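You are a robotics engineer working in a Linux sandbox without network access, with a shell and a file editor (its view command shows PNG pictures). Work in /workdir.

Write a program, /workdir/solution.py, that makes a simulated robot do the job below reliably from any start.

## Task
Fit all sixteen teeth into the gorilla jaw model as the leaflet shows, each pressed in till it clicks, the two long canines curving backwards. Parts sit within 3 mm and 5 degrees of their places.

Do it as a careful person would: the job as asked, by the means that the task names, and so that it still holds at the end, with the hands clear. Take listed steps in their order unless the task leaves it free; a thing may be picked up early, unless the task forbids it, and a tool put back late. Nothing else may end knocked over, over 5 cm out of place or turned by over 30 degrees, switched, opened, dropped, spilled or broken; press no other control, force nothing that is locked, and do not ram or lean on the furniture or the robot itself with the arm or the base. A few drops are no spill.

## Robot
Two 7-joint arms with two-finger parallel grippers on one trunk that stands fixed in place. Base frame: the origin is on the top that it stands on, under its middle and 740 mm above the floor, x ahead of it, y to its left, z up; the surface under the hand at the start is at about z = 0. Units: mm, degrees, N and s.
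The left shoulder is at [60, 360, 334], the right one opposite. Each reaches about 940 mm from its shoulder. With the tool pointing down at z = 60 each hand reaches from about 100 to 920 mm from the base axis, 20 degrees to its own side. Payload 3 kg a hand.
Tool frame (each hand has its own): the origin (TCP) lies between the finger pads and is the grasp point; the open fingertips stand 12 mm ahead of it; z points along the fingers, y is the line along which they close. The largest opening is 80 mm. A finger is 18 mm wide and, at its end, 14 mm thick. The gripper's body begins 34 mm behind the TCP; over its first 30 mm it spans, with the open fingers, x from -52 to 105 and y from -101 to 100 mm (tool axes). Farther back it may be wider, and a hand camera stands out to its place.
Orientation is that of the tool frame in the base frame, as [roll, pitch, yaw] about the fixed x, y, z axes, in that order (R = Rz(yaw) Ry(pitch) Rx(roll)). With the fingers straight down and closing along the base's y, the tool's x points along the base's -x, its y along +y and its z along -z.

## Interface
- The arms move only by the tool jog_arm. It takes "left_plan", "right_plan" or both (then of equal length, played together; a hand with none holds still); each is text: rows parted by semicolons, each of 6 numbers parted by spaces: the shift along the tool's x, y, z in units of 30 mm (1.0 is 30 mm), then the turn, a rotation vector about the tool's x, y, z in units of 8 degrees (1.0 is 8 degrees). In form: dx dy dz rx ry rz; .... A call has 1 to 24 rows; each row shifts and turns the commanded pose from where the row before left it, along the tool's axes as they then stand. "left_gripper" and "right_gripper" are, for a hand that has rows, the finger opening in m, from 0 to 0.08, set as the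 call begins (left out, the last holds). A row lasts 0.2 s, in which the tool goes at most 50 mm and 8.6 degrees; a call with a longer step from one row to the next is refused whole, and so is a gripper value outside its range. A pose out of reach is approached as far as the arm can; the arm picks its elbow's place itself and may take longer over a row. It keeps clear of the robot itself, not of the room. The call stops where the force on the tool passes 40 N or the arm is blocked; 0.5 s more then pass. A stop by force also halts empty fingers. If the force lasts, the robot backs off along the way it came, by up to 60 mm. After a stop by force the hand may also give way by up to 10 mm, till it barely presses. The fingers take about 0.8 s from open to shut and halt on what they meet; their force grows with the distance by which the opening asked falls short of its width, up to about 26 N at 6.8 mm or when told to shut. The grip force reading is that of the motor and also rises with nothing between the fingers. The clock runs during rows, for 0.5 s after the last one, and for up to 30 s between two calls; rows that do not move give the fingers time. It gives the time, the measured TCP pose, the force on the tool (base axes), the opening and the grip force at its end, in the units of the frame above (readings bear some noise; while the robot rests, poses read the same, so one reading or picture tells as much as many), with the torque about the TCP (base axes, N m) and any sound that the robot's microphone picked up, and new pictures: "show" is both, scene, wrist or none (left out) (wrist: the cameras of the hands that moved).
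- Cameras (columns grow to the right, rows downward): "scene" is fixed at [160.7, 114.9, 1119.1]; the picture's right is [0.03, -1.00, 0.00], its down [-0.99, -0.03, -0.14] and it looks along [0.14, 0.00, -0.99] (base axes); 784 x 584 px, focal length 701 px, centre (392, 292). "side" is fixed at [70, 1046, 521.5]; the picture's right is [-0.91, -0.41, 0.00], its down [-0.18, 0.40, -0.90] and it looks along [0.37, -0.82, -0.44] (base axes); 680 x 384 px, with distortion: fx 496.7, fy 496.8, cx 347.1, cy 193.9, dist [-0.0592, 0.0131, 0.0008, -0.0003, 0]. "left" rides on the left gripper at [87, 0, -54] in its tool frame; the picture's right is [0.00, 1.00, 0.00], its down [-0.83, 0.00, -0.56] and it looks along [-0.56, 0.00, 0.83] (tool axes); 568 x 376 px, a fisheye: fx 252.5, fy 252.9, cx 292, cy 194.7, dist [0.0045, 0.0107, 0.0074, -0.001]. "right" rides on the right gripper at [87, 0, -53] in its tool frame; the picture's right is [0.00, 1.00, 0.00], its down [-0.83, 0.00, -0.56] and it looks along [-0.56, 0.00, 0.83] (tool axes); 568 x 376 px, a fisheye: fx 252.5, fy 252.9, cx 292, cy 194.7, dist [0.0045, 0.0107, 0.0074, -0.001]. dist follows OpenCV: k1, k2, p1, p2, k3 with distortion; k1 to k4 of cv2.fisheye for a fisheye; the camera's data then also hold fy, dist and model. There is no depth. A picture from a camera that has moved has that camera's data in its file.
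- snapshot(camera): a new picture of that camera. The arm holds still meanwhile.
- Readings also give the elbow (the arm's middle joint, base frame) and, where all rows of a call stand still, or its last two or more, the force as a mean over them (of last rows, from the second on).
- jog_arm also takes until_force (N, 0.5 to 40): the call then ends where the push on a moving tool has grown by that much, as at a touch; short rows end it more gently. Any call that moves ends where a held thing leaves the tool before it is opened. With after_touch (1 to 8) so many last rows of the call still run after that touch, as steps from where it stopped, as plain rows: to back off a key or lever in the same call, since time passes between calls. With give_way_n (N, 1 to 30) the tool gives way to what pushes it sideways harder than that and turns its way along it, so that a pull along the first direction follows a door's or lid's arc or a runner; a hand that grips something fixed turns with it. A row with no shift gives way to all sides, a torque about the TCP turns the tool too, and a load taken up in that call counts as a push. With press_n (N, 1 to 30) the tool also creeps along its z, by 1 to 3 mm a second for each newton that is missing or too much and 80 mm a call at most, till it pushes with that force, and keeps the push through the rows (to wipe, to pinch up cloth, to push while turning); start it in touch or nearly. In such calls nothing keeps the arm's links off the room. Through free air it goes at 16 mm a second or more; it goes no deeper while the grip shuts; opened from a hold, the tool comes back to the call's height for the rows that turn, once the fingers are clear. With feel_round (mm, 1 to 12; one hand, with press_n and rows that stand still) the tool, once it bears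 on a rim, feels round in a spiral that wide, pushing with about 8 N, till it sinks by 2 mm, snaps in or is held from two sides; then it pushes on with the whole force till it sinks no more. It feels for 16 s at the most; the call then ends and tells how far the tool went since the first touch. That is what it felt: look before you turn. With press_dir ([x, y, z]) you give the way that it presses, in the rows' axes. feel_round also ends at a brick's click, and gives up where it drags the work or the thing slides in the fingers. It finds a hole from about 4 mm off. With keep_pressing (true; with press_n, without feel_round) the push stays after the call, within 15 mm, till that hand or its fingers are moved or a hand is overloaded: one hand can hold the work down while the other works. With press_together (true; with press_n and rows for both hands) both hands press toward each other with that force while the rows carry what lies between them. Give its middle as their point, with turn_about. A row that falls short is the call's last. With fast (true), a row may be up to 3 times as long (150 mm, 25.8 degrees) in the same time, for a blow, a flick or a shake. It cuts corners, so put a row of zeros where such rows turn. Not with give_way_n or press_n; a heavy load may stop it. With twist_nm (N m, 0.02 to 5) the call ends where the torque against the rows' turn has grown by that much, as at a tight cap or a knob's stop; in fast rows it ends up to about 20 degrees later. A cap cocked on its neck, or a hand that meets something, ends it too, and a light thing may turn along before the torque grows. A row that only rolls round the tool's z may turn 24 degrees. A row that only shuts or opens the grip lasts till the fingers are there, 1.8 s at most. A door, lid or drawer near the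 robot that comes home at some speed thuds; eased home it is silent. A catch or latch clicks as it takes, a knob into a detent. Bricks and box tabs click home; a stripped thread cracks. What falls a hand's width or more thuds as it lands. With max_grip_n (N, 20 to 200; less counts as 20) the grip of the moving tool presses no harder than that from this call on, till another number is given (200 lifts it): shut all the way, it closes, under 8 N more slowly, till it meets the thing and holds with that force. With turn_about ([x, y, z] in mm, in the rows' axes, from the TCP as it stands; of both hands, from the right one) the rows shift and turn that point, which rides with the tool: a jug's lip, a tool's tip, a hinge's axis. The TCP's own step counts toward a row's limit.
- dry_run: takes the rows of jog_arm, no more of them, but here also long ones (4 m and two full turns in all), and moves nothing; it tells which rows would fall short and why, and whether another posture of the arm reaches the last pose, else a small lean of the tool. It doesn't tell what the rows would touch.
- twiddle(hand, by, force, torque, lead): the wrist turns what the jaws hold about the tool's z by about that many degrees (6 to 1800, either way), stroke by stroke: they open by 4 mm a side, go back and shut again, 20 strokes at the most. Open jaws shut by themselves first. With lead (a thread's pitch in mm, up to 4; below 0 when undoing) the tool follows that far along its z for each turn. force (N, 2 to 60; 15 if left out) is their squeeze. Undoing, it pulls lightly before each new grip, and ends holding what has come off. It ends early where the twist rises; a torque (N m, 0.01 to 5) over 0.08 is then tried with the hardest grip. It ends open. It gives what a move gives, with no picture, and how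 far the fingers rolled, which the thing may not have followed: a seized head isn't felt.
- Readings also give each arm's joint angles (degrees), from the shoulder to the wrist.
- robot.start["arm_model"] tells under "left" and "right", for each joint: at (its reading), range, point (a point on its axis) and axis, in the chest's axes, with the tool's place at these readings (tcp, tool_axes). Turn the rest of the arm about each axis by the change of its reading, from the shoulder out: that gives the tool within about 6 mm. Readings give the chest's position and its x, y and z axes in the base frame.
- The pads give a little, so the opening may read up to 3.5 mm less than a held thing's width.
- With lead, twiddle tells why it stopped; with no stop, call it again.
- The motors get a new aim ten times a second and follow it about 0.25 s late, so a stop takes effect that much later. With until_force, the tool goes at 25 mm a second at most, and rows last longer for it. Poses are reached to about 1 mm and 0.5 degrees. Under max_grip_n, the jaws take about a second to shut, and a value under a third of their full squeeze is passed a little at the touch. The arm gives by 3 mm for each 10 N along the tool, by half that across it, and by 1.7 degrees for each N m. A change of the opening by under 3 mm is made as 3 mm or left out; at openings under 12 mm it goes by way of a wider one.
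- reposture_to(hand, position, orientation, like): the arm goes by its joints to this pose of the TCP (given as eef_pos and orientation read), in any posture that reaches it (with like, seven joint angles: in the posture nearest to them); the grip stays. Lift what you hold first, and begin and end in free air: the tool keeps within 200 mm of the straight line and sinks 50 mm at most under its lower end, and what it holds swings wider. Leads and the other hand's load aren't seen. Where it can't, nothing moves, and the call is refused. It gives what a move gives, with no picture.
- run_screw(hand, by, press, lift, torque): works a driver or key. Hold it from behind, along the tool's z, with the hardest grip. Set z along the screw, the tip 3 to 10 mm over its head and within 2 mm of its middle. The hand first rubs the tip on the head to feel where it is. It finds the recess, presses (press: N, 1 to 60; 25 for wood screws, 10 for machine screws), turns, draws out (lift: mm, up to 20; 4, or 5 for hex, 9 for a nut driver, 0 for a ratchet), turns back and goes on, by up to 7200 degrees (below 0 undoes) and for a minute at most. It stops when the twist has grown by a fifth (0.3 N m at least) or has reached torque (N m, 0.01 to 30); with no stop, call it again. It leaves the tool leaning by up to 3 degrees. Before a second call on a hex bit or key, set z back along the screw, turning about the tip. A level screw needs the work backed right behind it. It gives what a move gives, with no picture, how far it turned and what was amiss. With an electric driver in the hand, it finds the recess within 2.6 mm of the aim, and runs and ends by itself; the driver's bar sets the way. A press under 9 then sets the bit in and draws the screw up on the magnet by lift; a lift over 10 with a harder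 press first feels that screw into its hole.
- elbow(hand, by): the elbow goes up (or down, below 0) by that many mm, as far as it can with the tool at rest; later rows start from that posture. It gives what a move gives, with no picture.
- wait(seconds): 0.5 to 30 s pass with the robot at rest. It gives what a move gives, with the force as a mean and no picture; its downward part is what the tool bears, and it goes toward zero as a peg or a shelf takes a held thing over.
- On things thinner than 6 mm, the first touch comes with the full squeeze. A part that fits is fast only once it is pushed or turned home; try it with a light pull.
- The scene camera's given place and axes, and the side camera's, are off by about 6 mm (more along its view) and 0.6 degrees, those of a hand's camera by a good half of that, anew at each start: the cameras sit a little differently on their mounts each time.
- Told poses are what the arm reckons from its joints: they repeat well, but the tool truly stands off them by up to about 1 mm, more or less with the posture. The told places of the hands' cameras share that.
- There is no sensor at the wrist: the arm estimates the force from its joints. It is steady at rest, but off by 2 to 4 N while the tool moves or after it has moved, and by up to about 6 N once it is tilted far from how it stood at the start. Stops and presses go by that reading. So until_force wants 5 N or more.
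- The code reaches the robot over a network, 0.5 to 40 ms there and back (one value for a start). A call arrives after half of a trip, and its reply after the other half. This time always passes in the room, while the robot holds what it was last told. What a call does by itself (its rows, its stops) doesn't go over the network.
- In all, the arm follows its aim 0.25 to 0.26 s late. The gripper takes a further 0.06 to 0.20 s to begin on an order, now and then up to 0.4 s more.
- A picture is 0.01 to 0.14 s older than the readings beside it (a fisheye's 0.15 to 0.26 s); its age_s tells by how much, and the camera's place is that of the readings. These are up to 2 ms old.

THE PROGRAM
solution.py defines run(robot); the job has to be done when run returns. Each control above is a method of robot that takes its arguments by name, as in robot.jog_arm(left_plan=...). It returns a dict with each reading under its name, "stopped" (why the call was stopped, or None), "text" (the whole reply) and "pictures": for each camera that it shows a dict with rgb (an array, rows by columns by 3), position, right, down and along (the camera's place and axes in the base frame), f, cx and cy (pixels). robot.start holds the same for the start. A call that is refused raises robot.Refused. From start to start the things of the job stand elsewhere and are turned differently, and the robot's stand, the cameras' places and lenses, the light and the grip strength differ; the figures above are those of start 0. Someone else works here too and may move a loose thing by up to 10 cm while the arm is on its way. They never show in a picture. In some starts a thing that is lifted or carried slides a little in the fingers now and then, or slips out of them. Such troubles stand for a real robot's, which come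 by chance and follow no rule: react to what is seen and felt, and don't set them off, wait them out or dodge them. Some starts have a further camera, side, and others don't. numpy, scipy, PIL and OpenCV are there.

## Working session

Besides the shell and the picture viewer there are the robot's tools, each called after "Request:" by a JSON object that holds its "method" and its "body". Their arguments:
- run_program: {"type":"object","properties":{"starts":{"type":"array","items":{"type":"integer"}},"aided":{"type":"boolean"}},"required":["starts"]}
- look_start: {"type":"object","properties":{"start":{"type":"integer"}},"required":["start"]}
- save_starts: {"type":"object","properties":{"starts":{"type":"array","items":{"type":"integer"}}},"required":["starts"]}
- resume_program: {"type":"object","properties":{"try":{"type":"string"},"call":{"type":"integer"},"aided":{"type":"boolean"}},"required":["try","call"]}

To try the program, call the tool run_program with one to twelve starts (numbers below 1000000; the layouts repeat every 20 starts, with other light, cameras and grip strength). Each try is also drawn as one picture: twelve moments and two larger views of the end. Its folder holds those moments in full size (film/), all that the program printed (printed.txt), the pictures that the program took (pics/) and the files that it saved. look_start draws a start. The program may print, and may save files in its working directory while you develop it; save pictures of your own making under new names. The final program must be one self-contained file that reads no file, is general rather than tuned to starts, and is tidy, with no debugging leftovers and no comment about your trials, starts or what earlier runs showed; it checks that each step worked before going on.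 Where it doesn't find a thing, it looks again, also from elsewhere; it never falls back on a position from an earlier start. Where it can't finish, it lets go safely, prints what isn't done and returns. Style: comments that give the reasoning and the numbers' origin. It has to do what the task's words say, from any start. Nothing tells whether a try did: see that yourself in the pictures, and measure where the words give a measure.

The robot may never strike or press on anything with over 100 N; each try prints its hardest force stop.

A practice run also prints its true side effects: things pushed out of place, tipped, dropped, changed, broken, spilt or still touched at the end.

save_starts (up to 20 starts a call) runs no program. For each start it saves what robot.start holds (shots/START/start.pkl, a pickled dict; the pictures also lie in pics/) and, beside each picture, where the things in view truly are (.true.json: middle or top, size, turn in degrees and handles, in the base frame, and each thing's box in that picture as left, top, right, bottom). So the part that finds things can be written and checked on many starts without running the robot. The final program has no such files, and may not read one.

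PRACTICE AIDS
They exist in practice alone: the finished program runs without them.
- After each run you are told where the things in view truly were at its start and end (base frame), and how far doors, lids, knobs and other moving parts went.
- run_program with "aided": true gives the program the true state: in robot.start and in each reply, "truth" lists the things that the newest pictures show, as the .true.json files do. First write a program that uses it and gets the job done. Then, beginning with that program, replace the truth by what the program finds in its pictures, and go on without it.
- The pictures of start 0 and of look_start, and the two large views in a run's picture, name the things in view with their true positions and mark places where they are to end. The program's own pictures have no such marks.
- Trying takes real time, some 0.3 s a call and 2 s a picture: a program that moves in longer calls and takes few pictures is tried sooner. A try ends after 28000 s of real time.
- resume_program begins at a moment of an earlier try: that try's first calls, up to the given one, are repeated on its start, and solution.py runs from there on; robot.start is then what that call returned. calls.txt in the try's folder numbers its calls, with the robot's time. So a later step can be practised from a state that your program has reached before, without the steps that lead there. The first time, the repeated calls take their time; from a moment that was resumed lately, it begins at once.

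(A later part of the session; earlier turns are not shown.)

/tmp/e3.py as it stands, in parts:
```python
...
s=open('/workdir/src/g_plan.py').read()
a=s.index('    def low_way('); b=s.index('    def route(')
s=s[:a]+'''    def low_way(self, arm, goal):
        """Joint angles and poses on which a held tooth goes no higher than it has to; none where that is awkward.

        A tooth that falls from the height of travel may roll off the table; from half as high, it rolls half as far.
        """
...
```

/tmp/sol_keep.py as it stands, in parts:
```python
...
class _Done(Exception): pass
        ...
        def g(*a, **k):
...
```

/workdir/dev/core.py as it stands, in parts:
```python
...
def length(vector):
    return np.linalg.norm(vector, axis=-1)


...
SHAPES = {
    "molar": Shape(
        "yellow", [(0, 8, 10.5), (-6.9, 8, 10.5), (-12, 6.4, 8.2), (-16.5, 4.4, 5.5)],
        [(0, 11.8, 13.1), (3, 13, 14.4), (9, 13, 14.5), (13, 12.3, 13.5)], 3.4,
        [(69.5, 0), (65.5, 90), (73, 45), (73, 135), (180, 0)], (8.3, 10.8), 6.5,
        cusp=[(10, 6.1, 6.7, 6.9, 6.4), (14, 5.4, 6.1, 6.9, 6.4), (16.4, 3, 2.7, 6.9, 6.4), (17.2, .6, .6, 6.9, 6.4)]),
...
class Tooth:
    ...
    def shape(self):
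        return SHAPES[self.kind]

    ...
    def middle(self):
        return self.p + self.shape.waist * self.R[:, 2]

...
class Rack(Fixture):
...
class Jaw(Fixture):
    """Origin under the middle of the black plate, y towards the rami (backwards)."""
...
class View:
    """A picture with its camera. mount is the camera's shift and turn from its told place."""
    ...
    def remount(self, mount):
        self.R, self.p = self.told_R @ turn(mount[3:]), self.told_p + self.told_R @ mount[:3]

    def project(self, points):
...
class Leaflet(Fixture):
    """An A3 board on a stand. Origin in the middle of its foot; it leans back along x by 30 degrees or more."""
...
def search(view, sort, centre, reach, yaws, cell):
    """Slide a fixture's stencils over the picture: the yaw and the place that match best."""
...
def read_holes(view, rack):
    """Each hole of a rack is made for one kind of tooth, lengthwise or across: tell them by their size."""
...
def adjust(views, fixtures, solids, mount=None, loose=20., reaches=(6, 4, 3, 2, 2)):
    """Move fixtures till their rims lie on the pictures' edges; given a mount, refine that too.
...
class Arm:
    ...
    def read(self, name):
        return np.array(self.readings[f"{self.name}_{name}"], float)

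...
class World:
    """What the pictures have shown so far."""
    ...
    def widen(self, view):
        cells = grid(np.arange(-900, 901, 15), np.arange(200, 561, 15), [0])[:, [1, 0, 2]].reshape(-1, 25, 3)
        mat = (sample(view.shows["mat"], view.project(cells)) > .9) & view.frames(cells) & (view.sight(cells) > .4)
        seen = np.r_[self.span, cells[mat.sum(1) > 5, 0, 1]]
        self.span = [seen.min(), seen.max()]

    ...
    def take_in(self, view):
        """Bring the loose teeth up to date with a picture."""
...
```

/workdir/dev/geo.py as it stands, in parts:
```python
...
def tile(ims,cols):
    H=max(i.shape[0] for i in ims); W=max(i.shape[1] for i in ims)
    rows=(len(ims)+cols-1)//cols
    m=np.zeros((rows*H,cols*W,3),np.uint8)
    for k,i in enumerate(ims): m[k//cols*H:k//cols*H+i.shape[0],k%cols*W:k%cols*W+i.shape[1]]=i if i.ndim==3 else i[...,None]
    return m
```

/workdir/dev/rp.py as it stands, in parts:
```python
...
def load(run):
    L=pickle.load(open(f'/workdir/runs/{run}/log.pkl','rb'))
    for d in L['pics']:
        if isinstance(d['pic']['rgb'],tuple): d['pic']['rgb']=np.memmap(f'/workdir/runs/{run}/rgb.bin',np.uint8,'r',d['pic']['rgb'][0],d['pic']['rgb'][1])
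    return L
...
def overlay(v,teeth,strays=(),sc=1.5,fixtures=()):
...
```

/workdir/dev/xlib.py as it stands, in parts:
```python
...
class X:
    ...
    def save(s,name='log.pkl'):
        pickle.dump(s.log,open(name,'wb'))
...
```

View /workdir/runs/060_start266/film.png

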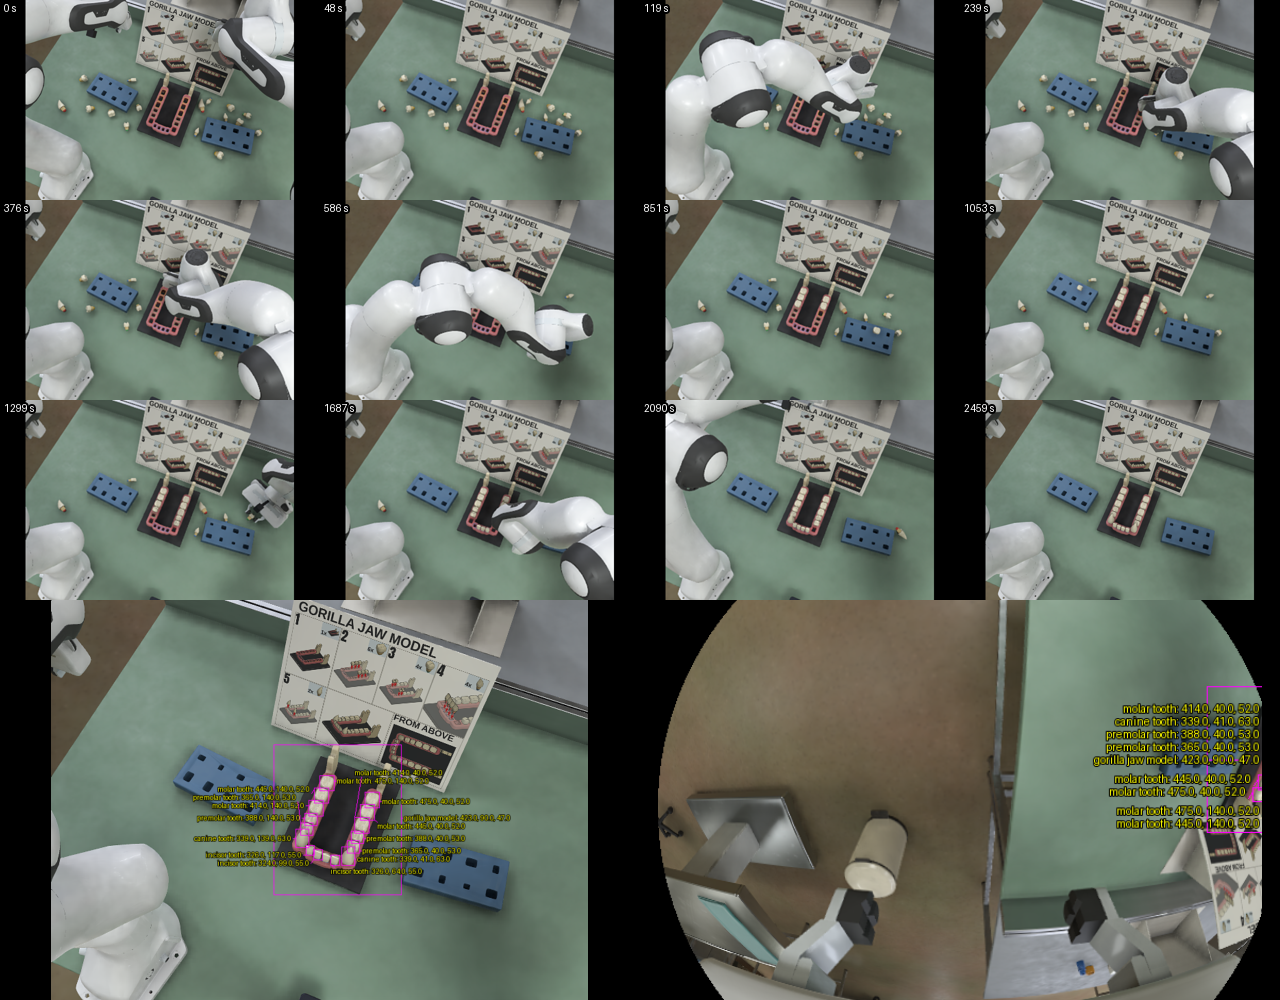

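```bash
cd /workdir; python - <<'E'
import glob,cv2,json,numpy as np,os
r='runs/060_start266'; T={int(l.split()[0]):float(l.split()[1]) for l in open(r+'/calls.txt')}
fs=sorted((int(os.path.basename(f).split('_')[0]),f) for f in glob.glob(r+'/pics/*.png'))
for n,f in fs:
    if n and T.get(n,0)>1840:
        j=json.load(open(f[:-3]+'json')); p=np.array(j['position']); a=np.array(j['along']); g=p-a*(p[2]-10)/a[2]
        print(n,int(T[n]),f.split('_')[-1][0],p.round().astype(int),g[:2].round().astype(int),end=' | ')
E
echo; sed -n '/    def missing/,/    def take(/p' dev/core.py
```

```text
1072 1843 l [ 469 -190  148] [ 376 -198] | 1086 1869 l [327 204 163] [327 100] | 1101 1893 r [403  88 278] [428  88] | 1106 1905 l [260 509 168] [242 469] | 1130 1951 l [ 533 -126   68] [ 327 -158] | 1142 1980 r [ 436 -224  148] [ 429 -131] | 1155 2011 r [257 140 166] [363 140] | 1171 2040 l [509   4 164] [504  -6] | 1193 2092 r [ 574 -258  166] [ 551 -239] | 1204 2117 r [ 565 -272  299] [ 590 -271] | 1213 2137 l [ 578 -231  119] [ 506 -212] | 1226 2169 r [ 452 -279  271] [ 476 -278] | 1229 2182 r [ 474 -282  167] [ 489 -240] | 1233 2189 r [ 448 -293  272] [ 472 -293] | 1236 2203 r [ 478 -274  166] [ 487 -245] | 1240 2210 r [ 449 -293  272] [ 472 -293] | 1243 2223 r [ 478 -273  166] [ 487 -245] | 1247 2229 r [ 448 -293  272] [ 473 -293] | 1250 2242 r [ 475 -281  167] [ 489 -239] | 1256 2259 l [ 384 -292  258] [ 475 -292] | 1262 2284 r [ 477 -282  168] [ 492 -240] | 1266 2290 r [ 450 -294  272] [ 474 -292] | 1269 2294 r [ 478 -272  166] [ 485 -244] | 1273 2303 r [ 451 -292  271] [ 475 -292] | 1276 2310 r [ 475 -281  167] [ 485 -238] | 1280 2322 r [ 450 -293  271] [ 474 -293] | 1283 2328 r [ 476 -280  167] [ 485 -237] | 1287 2336 r [ 450 -292  271] [ 475 -292] | 1290 2344 r [ 475 -281  167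] [ 485 -238] | 1294 2349 r [ 450 -292  271] [ 475 -292] | 1297 2356 r [ 483 -245  163] [ 480 -256] | 1301 2367 r [ 450 -292  271] [ 474 -292] | 1305 2377 r [ 483 -245  157] [ 482 -255] | 1309 2381 r [ 450 -292  271] [ 475 -292] | 1312 2384 r [ 474 -244  163] [ 475 -255] | 1316 2389 r [ 451 -292  271] [ 474 -292] | 1319 2392 r [ 485 -311  271] [ 472 -290] | 1323 2397 r [ 485 -272  271] [ 473 -293] | 1326 2405 r [ 476 -243  163] [ 475 -254] | 1344 2433 r [ 578 -301  161] [ 572 -292] | 1354 2444 l [ 508 -177  124] [ 551 -242] | 
    def missing(self, kind):
        """How many teeth of a kind are neither fitted nor known to be anywhere."""
        return len(self.world.open_sockets(kind)) - sum(t.kind == kind and t.trust > .3 for t in self.world.teeth)

    def seek(self, azimuth=0.):
        """Look at all that is doubtful, where a tooth was lost, and then everywhere, till none is missing."""
        world, looked = self.world, []
        everywhere = list(grid(np.linspace(260, world.edge - 150, 3), np.arange(-600, 601, 200), [0]))
        while any(self.missing(kind) > self.lost[kind] for kind in ORDER):
            doubtful = [t.middle for t in world.teeth if t.trust <= .3] + [s[:3] for s in world.strays]
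            here = (self.hints or [world.jaw.p])[-1]
            points = [(p, 200.) for p in sorted(doubtful, key=lambda p: length(p - here))] + [
                (p, 300.) for p in self.hints[::-1] + sorted(everywhere, key=lambda p: length(p - here))]
            points = [(p, d) for p, d in points if all(length((p - q)[:2]) > 30 or d < e for q, e in looked)]
            if not points:
                break
            looked.append(points[0])
            with suppress(Setback):  # a place that can't be looked at is left out
                point, distance = points[0]
                view = self.look_at(point, self.arms, distance, azimuth)
                self.follow(view, point)
                world.take_in(view)
        self.hints, self.lost = [], {kind: max(self.missing(kind), 0) for kind in ORDER}

    def inspect(self):
        """See from above that every tooth that clicked is in its socket; if not, that socket is open again."""
        world, jaw = self.world, self.world.jaw
        view = self.look_at(jaw.p + jaw.TOP * UP, self.arms, 230)
        self.follow(view, jaw.p)
        for socket in list(world.fitted):
            rows, columns, labels = Sketch(view, jaw.seated(socket)).pixels()
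            if view.shows["ivory"][rows, columns][labels == LABELS.index("ivory")].mean() < .25:
                print(f"Beginning anew: the {socket.kind} that clicked isn't in its socket.")
                world.fitted.remove(socket)

    # ------------------------------------------------------------ taking and bringing

    @staticmethod
    def alike(stop, other):
        """So that a picture taken for the one serves for the other."""
        return (stop.arm is other.arm and length((stop.p - other.p)[:2]) < 15
                and length(turn_of(stop.R.T @ other.R)) < 20)

    def approach(self, stop, plan):
        """Bring a hand over a tooth. plan gives the possible stops for it, and is asked again after a close look."""
        world, daring = self.world, self.planner.daring + 1  # a close look makes things surer
        for look in range(4):
            tooth, view = stop.tooth, self.hover(stop, HOVER)
            away = self.follow(view, tooth.p, search_lost=look == 0)
            if view.plain(tooth, world.solids() + world.pale_solids()) > .6:  # else the last picture has to do
                tooth.trust = 0.
            world.take_in(view)
            same = [t for t in world.teeth
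                    if t.kind == tooth.kind and length(t.middle - tooth.middle) < 14 and t.trust > .3]
            if not same:
                self.hints.append(tooth.middle)
                raise Setback(f"the {tooth.kind} isn't where it was")
            self.planner.daring = daring
            before, stop = stop, min(plan(same[0]), key=self.planner.effort, default=None)
            if stop is None:
                raise Setback(f"from close by, there is no room to take the {tooth.kind}")
            if self.alike(stop, before) and not away:
                stop.arm.grip(stop.gap)
                stop.arm.reach(stop.R, np.r_[stop.p[:2], stop.arm.aim[1][2]])
                return stop
        raise Setback(f"the plan for the {tooth.kind} doesn't settle")

    def take(self, stop):
```

```bash
cd /workdir; cat src/f_world.py
```

```text
# ---------------------------------------------------------------- what is where

def padded(points, radius):
    return np.c_[points, np.full(len(points), radius)]


def post(x, y, radius, height):
    return padded(grid([x], [y], np.arange(0, height, 25)), radius)


JAW_SKIN = np.vstack([box_skin(*block, 5) for block in Jaw.BLOCKS])
RACK_SKIN = box_skin(*Rack.BLOCKS[0], 5)
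# The scene camera's round foot, the plate on that and the rod, which leans back; then the
# arms' bases, with the berth that the robot itself keeps round them (dry_run tells it).
FURNITURE = np.vstack([post(0, 0, 50, 60), padded(box_skin((-70, -27, 88), (70, 27, 108), 7), 2),
                       padded(np.linspace((10, 0, 100), (-90, 0, 900), 33), 25),
                       *(post(x, y, *size) for x, *size in ((60, 104, 175), (-20, 115, 25)) for y in (-360, 360))])
WALL = padded(grid([30, 80, 130], np.arange(-800, 801, 25), [20, 60, 100]), 30)  # along the far edge, from its face


class World:
    """What the pictures have shown so far."""

    def __init__(self, jaw, racks, leaflet):
        self.jaw, self.racks, self.leaflet = jaw, racks, leaflet
        self.teeth = []    # loose ones, lying or standing
        self.strays = []   # x, y, z and radius of what may be a tooth but wasn't made out
        self.fitted = []   # sockets whose tooth has clicked
        self.span = [jaw.p[1], jaw.p[1]]  # from where to where in y the mat has been seen
        self.edge = leaflet.p[0] + Leaflet.DEPTH  # the wall is no nearer than the back of the leaflet's stand
        self.furniture, self.finder = np.vstack([FURNITURE, WALL + (self.edge, 0, 0, 0)]), Finder()

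    def fitted_teeth(self):
        return [self.jaw.seated(socket) for socket in self.fitted]

    def open_sockets(self, kind):
        return [socket for socket in self.jaw.holes if socket.kind == kind and socket not in self.fitted]

    @property
    def fixtures(self):
        return [self.jaw, *self.racks]

    def widen(self, view):
        cells = grid(np.arange(-900, 901, 15), np.arange(200, 561, 15), [0])[:, [1, 0, 2]].reshape(-1, 25, 3)
        mat = (sample(view.shows["mat"], view.project(cells)) > .9) & view.frames(cells) & (view.sight(cells) > .4)
        seen = np.r_[self.span, cells[mat.sum(1) > 5, 0, 1]]
        self.span = [seen.min(), seen.max()]

    def on_table(self, points, margin=0.):
        """On the mat and before the wall, but off the arms' bases and the camera's post."""
        x, y = points[..., 0], points[..., 1]
        return ((x > 70) & (x < self.edge + 30 - 2 * margin) & (y > self.span[0] + margin) & (y < self.span[1] - margin)
                & (np.hypot(x - 25, abs(y) - 360) > 130))

    def empty(self, fixture, without=None):
        """Its holes that have no tooth in or on them."""
        parts = np.vstack([padded(t.skin(), 12) for t in self.teeth if t is not without]
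                          + [np.reshape(self.strays, (-1, 4))])
        return [hole for hole in fixture.holes if hole not in self.fitted and not (
            length(parts[:, :3] - fixture.place([hole.x, hole.y, fixture.TOP + 6])) < parts[:, 3]).any()]

    def solids(self):
        """What may hide a tooth or a rim, for blocked()."""
        crowns = [(t.R, t.p, np.array([[np.r_[-t.shape.half, 0], np.r_[t.shape.half, 17]]]))
                  for t in self.fitted_teeth()]
        return [(rz(f.yaw), f.p, f.BLOCKS) for f in self.fixtures] + crowns

    def pale_solids(self):
        """What looks like a loose tooth and isn't: the rami, the fitted teeth, the leaflet."""
        rami = (rz(self.jaw.yaw), self.jaw.p, Jaw.BLOCKS[4:] + [[-4], [4]])
        board = (rz(self.leaflet.yaw) @ ry(30), self.leaflet.p, np.array([[[-12, -232, -30], [200, 232, 320]]]))
        return [rami, board] + [tooth.solid(2) for tooth in self.fitted_teeth()]

    def floors(self, view, pixel):
        """Heights of what a tooth at this pixel may lie on."""
        tops = {0.} if not any(f.covers(view.on_level(pixel, f.BLOCKS[0, 1, 2]), -25) for f in self.fixtures) else set()
        for fixture in self.fixtures:
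            tops |= {high[2] for low, high in fixture.BLOCKS[:4]
                     if inside(fixture.local(view.on_level(pixel, high[2] + 12))[:2], low, high, 5)}
        return sorted(tops) or [0.]

    def standing(self, view, pixel):
        """Teeth that could stand in a hole at this pixel; any kind in a hole that wasn't read."""
        guesses = []
        for fixture in self.fixtures:
            holes = [hole for hole in fixture.holes if hole not in self.fitted]
            if fixture is not self.jaw:
                unread = {tuple(place) for place in Rack.PLACES} - {(hole.x, hole.y) for hole in holes}
                holes += [Hole(kind, x, y, yaw) for x, y in unread for kind in ORDER for yaw in (0, 90)]
            seen = fixture.local(view.on_level(pixel, fixture.TOP + 12))[:2]
            guesses += [fixture.seated(hole, flip).moved(np.eye(3), proud * UP)
                        for hole in holes if length(seen - (hole.x, hole.y)) < 20
                        for flip in ((0, 180) if hole.kind == "canine" else (0,)) for proud in (0, 3, 7)]
        return guesses

    def depth(self, points):
        """How far inside the jaw or a rack the deepest of these points lies."""
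        return max(np.minimum(local - low, high - local).min(1).max()
                   for fixture in self.fixtures for local in [fixture.local(points)] for low, high in fixture.BLOCKS)

    def has_room(self, tooth):
        """No tooth reaches into a fixture but by its root into a hole, and none floats beside one."""
        borne = any(high[2] == tooth.floor and inside(fixture.local(tooth.middle)[:2], low, high, 3)
                    for fixture in self.fixtures for low, high in fixture.BLOCKS)
        skin = tooth.skin()[(tooth.shape.skin[:, 2] > 0) | (not tooth.planted)]
        return (borne or not tooth.floor) and self.depth(skin) <= 4

    def obstacles(self, without=None):
        """Everything to keep clear of, as rows of x, y, z and radius."""
        teeth = [tooth for tooth in self.teeth + self.fitted_teeth() if tooth is not without]
        return np.vstack([self.furniture, padded(self.leaflet.place(Leaflet.SKIN), 6),
                          padded(self.jaw.place(JAW_SKIN), .5), np.reshape(self.strays, (-1, 4))]
                         + [padded(rack.place(RACK_SKIN), .5) for rack in self.racks]
                         + [padded(tooth.skin(), .5) for tooth in teeth])

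    def take_in(self, view):
        """Bring the loose teeth up to date with a picture."""
        self.widen(view)
        solids, known = self.solids(), []
        for tooth in [t for t in self.teeth if view.frames(t.p, -30) and view.sight(t.p) > FAINT - .1]:
            plain, support = view.plain(tooth, solids), Sketch(view, tooth).support(view.evidence)[1]
            if plain > .8 and support < .15:  # it should show and doesn't: it has been moved
                self.teeth.remove(tooth)
            elif tooth.trust > .8 * view.sight(tooth.p) * plain ** 2 and (plain <= .8 or support > .45):
                known.append(tooth)  # this picture can't better it
        found, strays = self.finder.find(view, self, known)
        for tooth in found:
            same = [t for t in self.teeth if length(t.middle - tooth.middle) < 15 and t not in known]
            if tooth.trust > .6 or all(tooth.trust > .8 * t.trust for t in same):
                tooth.failures = max([t.failures for t in same], default=0)
                self.teeth = [t for t in self.teeth if t not in same] + [tooth]
        self.strays = [s for s in self.strays if view.sight(s[:3]) < FAINT or not view.frames(s[:3], 30)
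                       or blocked(view.p, s[None, :3], solids + view.hand)[0]] + strays
        self.strays = [s for s in self.strays if all(length(t.skin() - s[:3]).min() > 12 for t in self.teeth)]
        # A hole that a tooth hid from the start is of that tooth's kind.
        for rack, tooth in itertools.product(self.racks, [t for t in found if t.planted and t.trust > .5]):
            x, y = place = Rack.PLACES[length(Rack.PLACES - rack.local(tooth.p)[:2]).argmin()]
            if length(place - rack.local(tooth.p)[:2]) < 5 and all((h.x, h.y) != (x, y) for h in rack.holes):
                rack.holes.append(Hole(tooth.kind, x, y, round((bearing(tooth.R[:, 0]) - rack.yaw) / 90) % 2 * 90))
```

```bash
cd /workdir; python - <<'E'
import glob,cv2,numpy as np
r='runs/060_start266/pics/'; ims=[]
for n in (1193,1213,1226,1229,1233,1236,1297,1319,1326):
    im=cv2.imread(glob.glob(r+f'{n}_*.png')[0]); cv2.putText(im,str(n),(4,16),0,.6,(0,255,255),2); ims.append(im)
cv2.imwrite('v/c266.png',np.vstack([np.hstack(ims[i:i+3]) for i in (0,3,6)]))
E
```

```text
(no output)
```

View /workdir/v/c266.png

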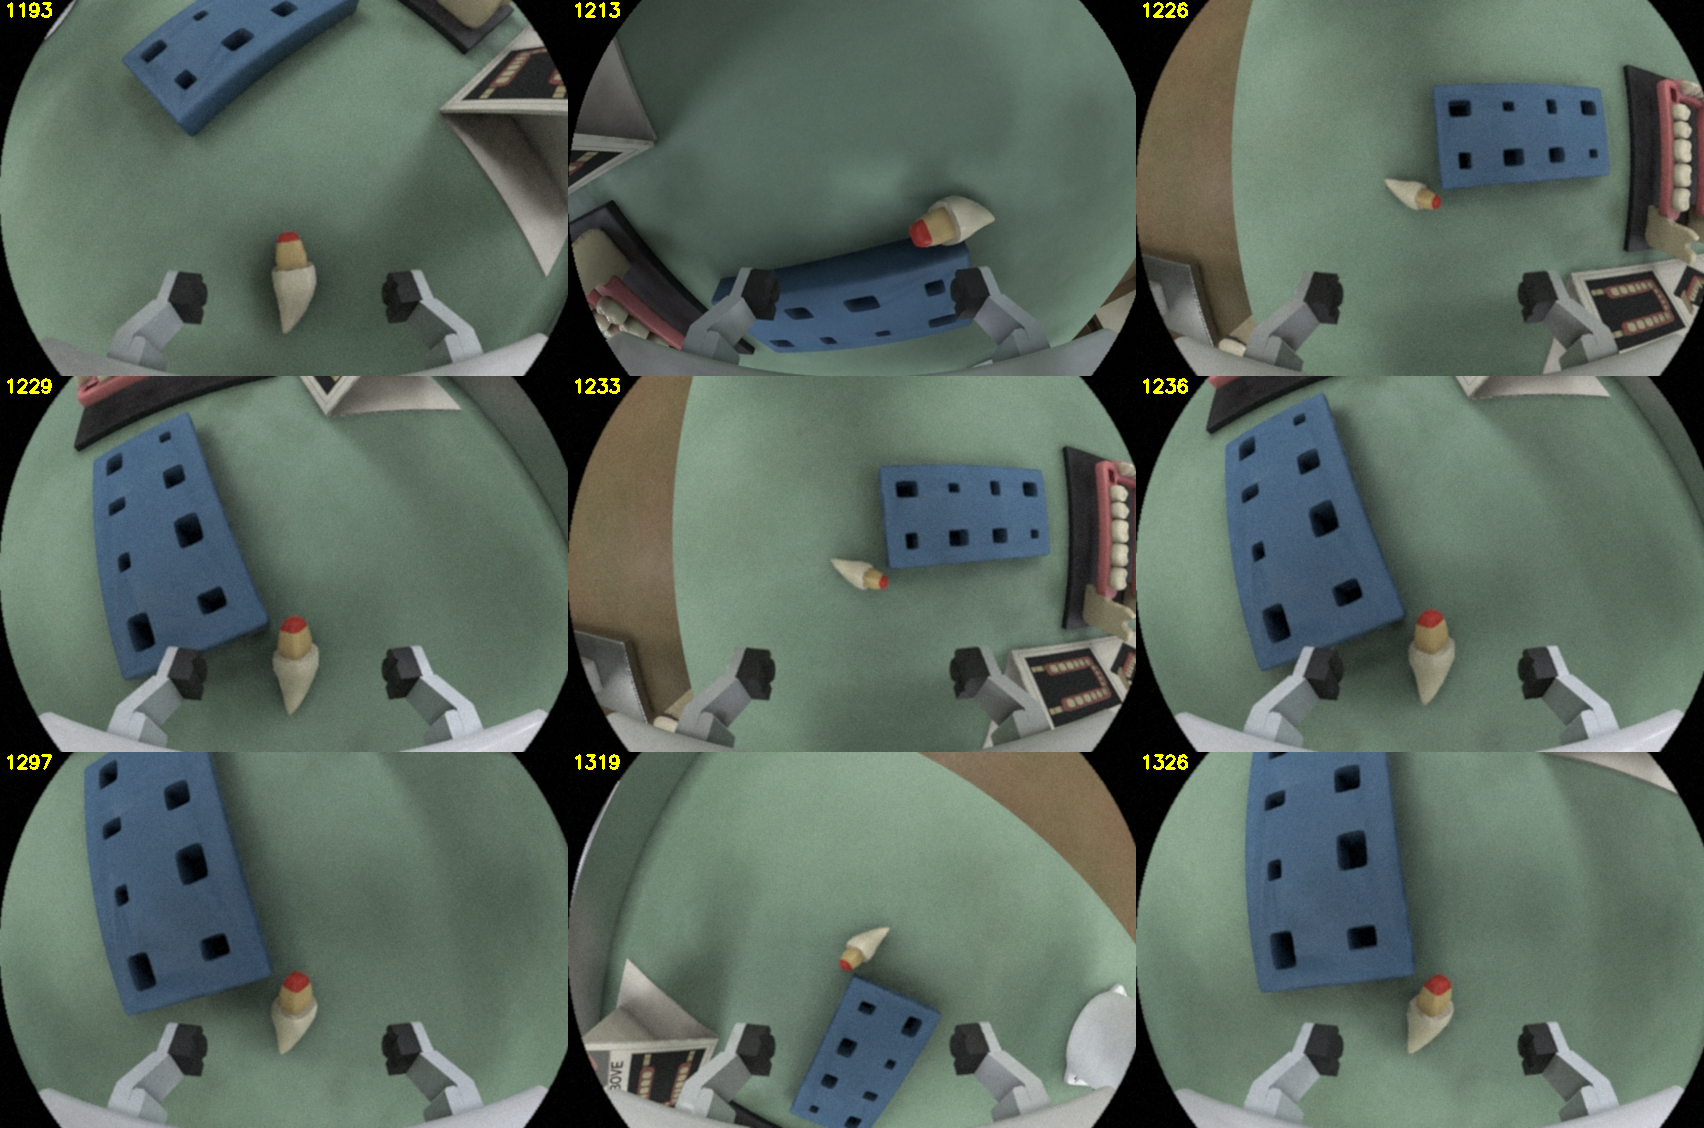

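```bash
cd /workdir; sed -n '/finding teeth/,$p' src/c_view.py
```

```text
# ---------------------------------------------------------------- finding teeth

def draw(shape, uv, eye_z, size):
    """Labels of a tooth whose vertices fall on uv, far pieces first, and each piece's outline."""
    if eye_z > 0:
        order = shape.tip, "root", "ivory"
    elif eye_z > shape.vertices[0, 2]:
        order = shape.tip, "ivory", "under", "root"
    else:
        order = "ivory", "under", "root", shape.tip
    image, hulls = np.zeros(size[::-1], np.uint8), []
    for depth, name in enumerate(order):
        for colour, first, last in zip(shape.colours, shape.starts, shape.starts[1:]):
            if colour == name:
                hull = cv2.convexHull(uv[first:last].astype(np.float32), returnPoints=False)[:, 0] + first
                cv2.fillConvexPoly(image, np.round(uv[hull] * 16).astype(np.int32), LABELS.index(name), shift=4)
                hulls.append((hull, LABELS.index(name), [0] + [LABELS.index(n) for n in order[:depth]]))
    return image, hulls


class Sketch:
    """A tooth as a view would show it, drawn three times as fine as the picture."""

    def __init__(self, view, tooth):
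        self.view, self.tooth = view, tooth
        self.points = tooth.shape.vertices @ tooth.R.T + tooth.p
        self.uv = view.project(self.points)
        self.corner = np.floor(self.uv.min(0)) - 4
        size = (3 * (self.uv.max(0) - self.corner + 4)).astype(int)
        eye_z = (view.p - tooth.p) @ tooth.R[:, 2]
        self.image, self.hulls = draw(tooth.shape, 3 * (self.uv - self.corner), eye_z, size)

    def pixels(self):
        """Rows, columns and labels of the picture's pixels that it covers."""
        rows, columns = np.nonzero(self.image[::3, ::3])
        labels = self.image[3 * rows, 3 * columns]
        rows, columns = rows + int(self.corner[1]), columns + int(self.corner[0])
        keep = (rows >= 0) & (rows < self.view.rgb.shape[0]) & (columns >= 0) & (columns < self.view.rgb.shape[1])
        return rows[keep], columns[keep], labels[keep]

    def support(self, evidence):
        """The evidence for it, summed (in square mm) and as a mean."""
        values = evidence[self.pixels()]
        return values.sum() / self.view.sight(self.tooth.p) ** 2, values.sum() / max(len(values), 1)

    def edges(self, reach, solids):
        """Points on its visible borders, their normals, the way to the picture's edge, and if there is one."""
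        def label_at(uv):
            return self.image[tuple(np.round(3 * (uv - self.corner)).astype(int).T[::-1])]

        found = []
        for hull, label, behind in self.hulls:
            sides = self.uv[np.roll(hull, -1)] - self.uv[hull]
            run = np.cumsum(length(sides))
            marks = np.arange(1, run[-1], 2.5)
            i = np.searchsorted(run, marks)
            share = 1 - (run[i] - marks)[:, None] / length(sides[i])[:, None]
            uv, normals = self.uv[hull[i]] + share * sides[i], unit(sides[i])[:, ::-1] * (1, -1)
            seen = ((label_at(uv - .8 * normals) == label) & np.isin(label_at(uv + .5 * normals), behind)
                    & (label_at(uv + 2 * normals) != label) & (label > 1))
            points = self.points[hull[i]] * (1 - share) + self.points[np.roll(hull, -1)[i]] * share
            found.append((points[seen], normals[seen], np.full(seen.sum(), label)))
        points, normals, labels = map(np.concatenate, zip(*found))
        view = self.view
        seen = view.frames(points, 3) & ~blocked(view.p, points, solids)
        points, normals, labels = points[seen], normals[seen], labels[seen]
        if not len(points):
            return points, normals, np.zeros(0), np.zeros(0, bool)
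        uv = view.project(points)
        colour = view.scan(view.rgb, uv, normals, reach)
        grey = colour.mean(-1, keepdims=True)  # hue counts more: shadows change only the grey
        strength = length(steps_in(np.concatenate([grey, 2.5 * (colour - grey)], -1)))
        own = np.zeros_like(strength)
        for label in set(labels):
            these = labels == label
            own[these] = view.scan(view.shows[LABELS[label]], uv[these], normals[these], reach)
        # A true border has the piece's colour 2 px inside and something else 2 px outside.
        off, strength = peaks(strength, (.3 + np.roll(own, 8, 1)) * (1.3 - np.roll(own, -8, 1)) / 1.69)
        return points, normals, off, strength > 1.5


def fit_tooth(view, guess, spread, solids=(), axes=np.eye(3), reaches=(5, 4, 3, 2, 2)):
    """Move a tooth till its outline lies on the picture's edges.

    spread tells how far it may be from the guess, along and about the axes.
    Returns the tooth and the share of its outline that has an edge within a pixel or 0.6 mm.
    """
    tooth, frame = guess, np.kron(np.eye(2), axes)
    prior = frame @ np.diag(1 / np.square(spread)) @ frame.T
    for reach in reaches:
        points, normals, off, found = Sketch(view, tooth).edges(reach, [*solids, *view.hand])
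        slopes = view.slopes(points, normals)
        J = np.hstack([slopes, np.radians(np.cross(points - tooth.middle, slopes))])
        weight = found * edge_weight(off, reach) / 4  # neighbouring points err alike: four count as one
        back = np.r_[guess.middle - tooth.middle, turn_of(guess.R @ tooth.R.T)]
        change = np.linalg.solve(prior + J.T @ (J * weight[:, None]), prior @ back + J.T @ (weight * off))
        met = (found & (abs(off) < max(1, .6 * view.sight(tooth.p)))).sum() / max(len(off), 15)
        tooth = tooth.turned(turn(change[3:]), tooth.middle).moved(np.eye(3), change[:3])
    return tooth, met


LYING = (8, 8, .8, 5, 5, 20)      # only its place on the floor and its heading are open
STANDING = (1, 1, .4, 3, 3, 3)    # the play of a tooth in its hole
JAMMED = (2, 2, 2, 8, 8, 15)      # with only its root's tip in it
PROPPED = (8, 8, 3, 15, 15, 20)   # with one end on something else
BALANCED = (8, 8, 2, 8, 8, 20)    # on its root's flat end, as it may land from a fall
FAINT = .65                       # pixels per mm under which the kinds can't be told apart


class Finder:
    """Finds lying teeth by comparing the picture with drawings of every way that they can lie."""
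    CELL, SIDE, SHIFT = 2., 41, 6  # drawings of 41 cells of 2 mm hold a canine; they slide 6 cells each way

    def __init__(self):
        self.poses, self.banks = [], {}
        for kind, shape in SHAPES.items():
            for (tilt, roll), heading in itertools.product(shape.rests, range(0, 360, 15)):
                R = rz(heading) @ rx(tilt) @ rz(roll)
                p = -shape.waist * R[:, 2] * (1, 1, 0) - (shape.vertices @ R[2]).min() * UP
                self.poses.append(Tooth(kind, R, p))

    def bank(self, slope):
        """The drawings as seen along +y, looking down by slope."""
        if slope not in self.banks:
            axes, images = rx(-90 - slope), []
            for tooth in self.poses:
                uv = (tooth.shape.vertices @ tooth.R.T + tooth.p - tooth.middle) @ axes[:, :2] / self.CELL
                images.append(draw(tooth.shape, uv + self.SIDE // 2, -axes[:, 2] @ tooth.R[:, 2], (self.SIDE,) * 2)[0])
            self.banks[slope] = np.array(images)[:, None] == np.arange(2, len(LABELS))[:, None, None]
        return np.float32(self.banks[slope].reshape(len(self.poses), -1))

    def guesses(self, view, evidence, pixel, floor):
        """The drawings that best explain the picture round a pixel, as teeth on that floor."""
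        ray = view.ray(pixel)
        facing, slope = rz(bearing(ray) - 90), np.degrees(np.arcsin(-ray[2]))
        axes = (facing @ rx(-90 - slope))[:, :2]
        cells = np.arange(-(self.SIDE // 2) - self.SHIFT, self.SIDE // 2 + self.SHIFT + 1) * self.CELL
        plane = view.on_level(pixel, floor + 12) + np.dstack(np.meshgrid(cells, cells)) @ axes.T
        uv = view.project(plane)
        patch = np.array([sample(np.ascontiguousarray(evidence[..., i]), uv) for i in range(2, len(LABELS))])
        windows = np.lib.stride_tricks.sliding_window_view(patch, (self.SIDE, self.SIDE), (1, 2))
        count = 2 * self.SHIFT + 1
        scores = windows.transpose(1, 2, 0, 3, 4).reshape(count * count, -1) @ self.bank(15 * round(slope / 15)).T
        picked = []
        for i in np.argsort(-scores.max(0)):
            tooth = self.poses[i]
            if len(picked) == 5 or scores[:, i].max() < .6 * scores.max():
                break
            # A few unlike ones: no more than three of a kind, and none that only differs by a step in heading.
            alike = [t for t in picked if t.kind == tooth.kind]
            if len(alike) < 3 and all(length(turn_of(facing @ tooth.R @ t.R.T)) > 32 for t in alike):
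                row, column = np.array(divmod(scores[:, i].argmax(), count)) + self.SIDE // 2
                middle = view.on_level(uv[row, column], floor + tooth.middle[2])
                picked.append(replace(tooth.moved(facing, middle - tooth.middle), floor=floor))
        return picked

    def find(self, view, world, known):
        """The loose teeth in a view, save the known ones, and balls for what looks like tooth but fits none."""
        evidence, teeth, strays = view.evidence.copy(), [], []
        left = cv2.morphologyEx(np.uint8(view.shows["ivory"] > .5), cv2.MORPH_OPEN, np.ones((3, 3))) > 0
        points = view.on_level(np.argwhere(left)[:, ::-1], 0)
        pale = world.pale_solids()
        before = [tooth.solid(2) for tooth in world.teeth if view.plain(tooth, pale) > .5]  # ivory on ivory
        left[left] = (world.on_table(points) & (view.sight(points) > FAINT) & view.frames(points)
                      & ~blocked(view.p, points, view.hand)
                      & (~blocked(view.p, points, pale) | blocked(view.p, points, before)))

        def explain(tooth):
            rows, columns, _ = Sketch(view, tooth).pixels()
            evidence[rows, columns] = np.minimum(evidence[rows, columns], -.2)
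            covered = np.zeros(left.shape, np.uint8)
            covered[rows, columns] = 1
            left[cv2.dilate(covered, np.ones((5, 5))) > 0] = False

        for tooth in known:
            explain(tooth)
        for _ in range(40):
            untried = np.uint8(left)
            for stray in strays:
                radius = int(stray[3] * view.sight(stray[:3]))
                cv2.circle(untried, np.int32(view.project(stray[:3])).tolist(), radius, 0, -1)
            # Begin at the thickest patch of ivory; even an incisor on its side is 10 mm wide.
            depth = cv2.distanceTransform(untried, cv2.DIST_L2, 3)
            if depth.max() < 2.5:
                break
            pixel = np.array(np.unravel_index(depth.argmax(), depth.shape)[::-1])
            floors = world.floors(view, pixel)
            spot = view.on_level(pixel, max(floors) + 12)
            if depth.max() > 3 * view.sight(spot):
                behind = view.on_level(pixel[None], 0)
                lying = [t for t in world.teeth if not t.planted and blocked(view.p, behind, [t.solid(2)])]
                lying += [guess for floor in floors for guess in self.guesses(view, evidence, pixel, floor)]
                balanced = [Tooth(kind, rz(yaw), view.on_level(pixel, floor + shape.depth + 10) - 10 * UP, floor)
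                            for floor, (kind, shape) in itertools.product(floors, SHAPES.items())
                            for yaw in range(0, 360 // len(shape.flips), 45)]
                tooth = self.best_fit(view, evidence, world.standing(view, pixel), lying, balanced, world)
                if tooth is None:
                    strays.append(np.r_[spot, depth.max() / view.sight(spot) + 4])
                    continue
                teeth.append(tooth)
                explain(tooth)
                strays = [stray for stray in strays if length(stray[:3] - spot) > 45]  # these may make sense now
            left &= cv2.circle(np.zeros(left.shape, np.uint8), pixel.tolist(), int(depth.max()) + 2, 1, -1) == 0
        return teeth, strays

    @staticmethod
    def best_fit(view, evidence, standing, lying, balanced, world):
        """The guess that fits best, if any does. A rare way to stand or lie must fit much better than the usual."""
        jammed = [t.turned(rz(yaw), t.p).moved(np.eye(3), 3 * UP) for t in standing for yaw in (-40, 0, 40, 90)]
        propped = [t.turned(turn(by * unit(np.cross(UP, t.R[:, 2]) + 1e-9)), t.middle).moved(np.eye(3), 3 * UP)
                   for t in lying for by in (-50, -25, 25, 50)]
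        best, best_score, best_met, solids = None, 0, 0, world.solids()
        for guesses, spread, odds, least in ((standing, STANDING, 1, .5), (lying, LYING, 1, .5),
                                             (jammed, JAMMED, .7, .5), (propped, PROPPED, .7, .8),
                                             (balanced, BALANCED, .7, .8)):
            for guess in guesses if best_met < .8 or least < .8 else ():  # the rarest only where the others fail
                tooth, met = fit_tooth(view, guess, spread, solids, reaches=(4, 3, 2, 2))
                (total, mean), seen = Sketch(view, tooth).support(evidence), view.plain(tooth, solids) ** 2
                if mean > .3 * seen and met > least and odds * total * met > best_score and world.has_room(tooth):
                    best, best_score, best_met = tooth, odds * total * met, met
                    tooth.trust = float(view.sight(tooth.p) * met ** 2 * seen)
        return best
```

```bash
cd /workdir; cat > dev/t61.py <<'E'
import sys,glob,json,os; sys.argv=sys.argv[:1]
exec(open('/workdir/dev/rp.py').read().split("if __name__")[0])
r='/workdir/runs/060_start266/pics/'
def pic(n):
    f=glob.glob(r+f'{n:03d}_*.png')[0]; j=json.load(open(f[:-3]+'json')); j['rgb']=cv2.imread(f)[...,::-1].copy(); j['cam']=f.split('_')[-1][0]; return j
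ns=sorted({int(os.path.basename(f).split('_')[0]) for f in glob.glob(r+'*.png')})[1:]
v0=View(pic(ns[0])); jaw=Jaw(*search(v0, Jaw, (400, 0), (280, 450), range(0, 360, 3), 4), Jaw.SOCKETS)
racks=[Rack(*search(v0, Rack, (400, jaw.p[1] + s * 330), (280, 260), range(0, 180, 3), 4), []) for s in (1,-1)]
w=World(jaw,racks,Leaflet(*search(v0, Leaflet, (580, 0), (160, 450), range(-20, 21, 2), 5), [])); w.widen(v0)
M={}; MAT={}
for c,rack,idx in (('l',racks[0],ns[1:9]),('r',racks[1],ns[9:17])):
    MAT[c]=View(pic(idx[0])).mat; vs=[View(pic(n),mat=MAT[c]) for n in idx]
    jaw.yaw, jaw.p = search(vs[0], Jaw, jaw.p, (36, 36), jaw.yaw + np.arange(-4, 5), 1.5)
    m=adjust(vs[:3],[(jaw,jaw.holes)],w.solids,np.zeros(6))[0]; [v.remount(m) for v in vs]
    rack.yaw, rack.p = search(vs[3], Rack, rack.p, (20, 20), rack.yaw + np.arange(-4, 5), 1.5); adjust([vs[3]],[(rack,[])],w.solids); rack.holes=read_holes(vs[3],rack)
    M[c]=adjust(vs,[(jaw,jaw.holes),(rack,rack.holes)],w.solids,m,3.,(3,2,2))[0]
def view(n): p=pic(n); return View(p,M[p['cam']],MAT[p['cam']])
def desc(t): return f'{t.kind[0]} mid={t.middle} tilt={t.tilt:.0f} roll={np.degrees(np.arctan2(t.R[2,0],t.R[2,1])):.0f} low={(t.shape.vertices@t.R[2]+t.p[2]).min():.1f} trust={t.trust:.2f}'
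w.fitted=[h for h in jaw.holes]
if __name__=='__main__':
    print(M,SHAPES['canine'].rests); ims=[]
    for n in (1213,1226,1229,1233,1236,1294,1297,1319,1323,1326):
        v=view(n)
        for t in w.teeth: t.trust=0.
        w.take_in(v); print(n,[desc(t) for t in w.teeth if length(t.middle[:2]-(490,-290))<80],[s for s in w.strays if length(s[:2]-(490,-290))<80])
        u=v.project(np.array([485,-290,10.]))
        ims.append(cv2.getRectSubPix(np.uint8(overlay(v,w.teeth,w.strays,3)),(360,400),(float(u[0]*3),float(u[1]*3))))
    geo.save('/workdir/v/o.png',geo.tile(ims,5))
E
python dev/t61.py; grep -n -B3 -A12 '"canine": ' dev/core.py | head -70; grep -n 'rests' dev/core.py
```

```text
{'l': array([-2.4, -1.6, -1.6,  0.5,  0. , -0.1]), 'r': array([-0.5, -3.2,  0.5,  0. ,  0.1,  0.1])} [(96, 90), (96, 270), (105, 0), (91, 180)]
1213 ['c mid=[ 479.8 -258.8   11.9] tilt=108 roll=93 low=-2.1 trust=0.52'] []
1226 ['c mid=[ 470.6 -293.    13. ] tilt=100 roll=175 low=-5.3 trust=0.43'] []
1229 ['c mid=[ 470.6 -293.    13. ] tilt=100 roll=175 low=-5.3 trust=0.00'] []
1233 ['c mid=[ 470.6 -292.7   13. ] tilt=103 roll=171 low=-6.8 trust=0.41'] []
1236 ['c mid=[ 470.6 -292.7   13. ] tilt=103 roll=171 low=-6.8 trust=0.00'] []
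1294 ['c mid=[ 470.9 -292.5   13. ] tilt=106 roll=168 low=-7.9 trust=0.49'] []
1297 ['c mid=[ 470.9 -292.5   13. ] tilt=106 roll=168 low=-7.9 trust=0.00'] []
1319 ['c mid=[ 473.  -292.9   12. ] tilt=106 roll=95 low=-1.5 trust=0.45'] []
1323 ['c mid=[ 473.2 -292.1   11.9] tilt=110 roll=99 low=-3.6 trust=0.49'] []
1326 ['c mid=[ 473.2 -292.1   11.9] tilt=110 roll=99 low=-3.6 trust=0.00'] []
146-        "blue", [(0, 4.5, 5.4), (-6.8, 4.5, 5.4), (-12, 3.5, 4.2), (-16.9, 2.4, 2.8)],
147-        [(0, 7.2, 7.9), (3, 7.5, 8.5), (8.9, 7.9, 8.4), (11, 8, 7.4), (19, 8.1, 3.3), (22.4, 7.7, 1.2)], 3.3,
148-        [(94, 0), (86, 90), (116, 0)], (4.8, 5.8), 6),
149:    "canine": Shape(
150-        "red", [(0, 7.2, 8.9), (-7, 7.2, 8.9), (-16, 5.8, 6.9), (-20.8, 3.6, 4.7)],
151-        [(0, 11.4, 12.3), (4, 12, 13), (10.8, 11.7, 12.8, .1), (15, 10.8, 11.8, .5), (22, 8.9, 9.9, 1.8),
152-         (29, 6.9, 7.7, 4), (36, 4.5, 5, 7.1), (41, 1.9, 2.4, 9.8), (42.9, .7, .5, 10.7)], 3.0,
153-        [(96, 90), (96, 270), (105, 0), (91, 180)], (7.8, 9.3), 6.5, bent=True),
154-}
155-
156-
157-@dataclass(eq=False)
158-class Tooth:
159-    kind: str
160-    R: np.ndarray
161-    p: np.ndarray
104:    last span has the kind's colour. rests are the (tilt, roll) in which it comes
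109:    def __init__(self, tip, root, crown, power, rests, socket, waist, cusp=(), bent=False):
110:        self.tip, self.rests, self.socket, self.waist = tip, rests, np.array(socket), waist
526:            for (tilt, roll), heading in itertools.product(shape.rests, range(0, 360, 15)):
```

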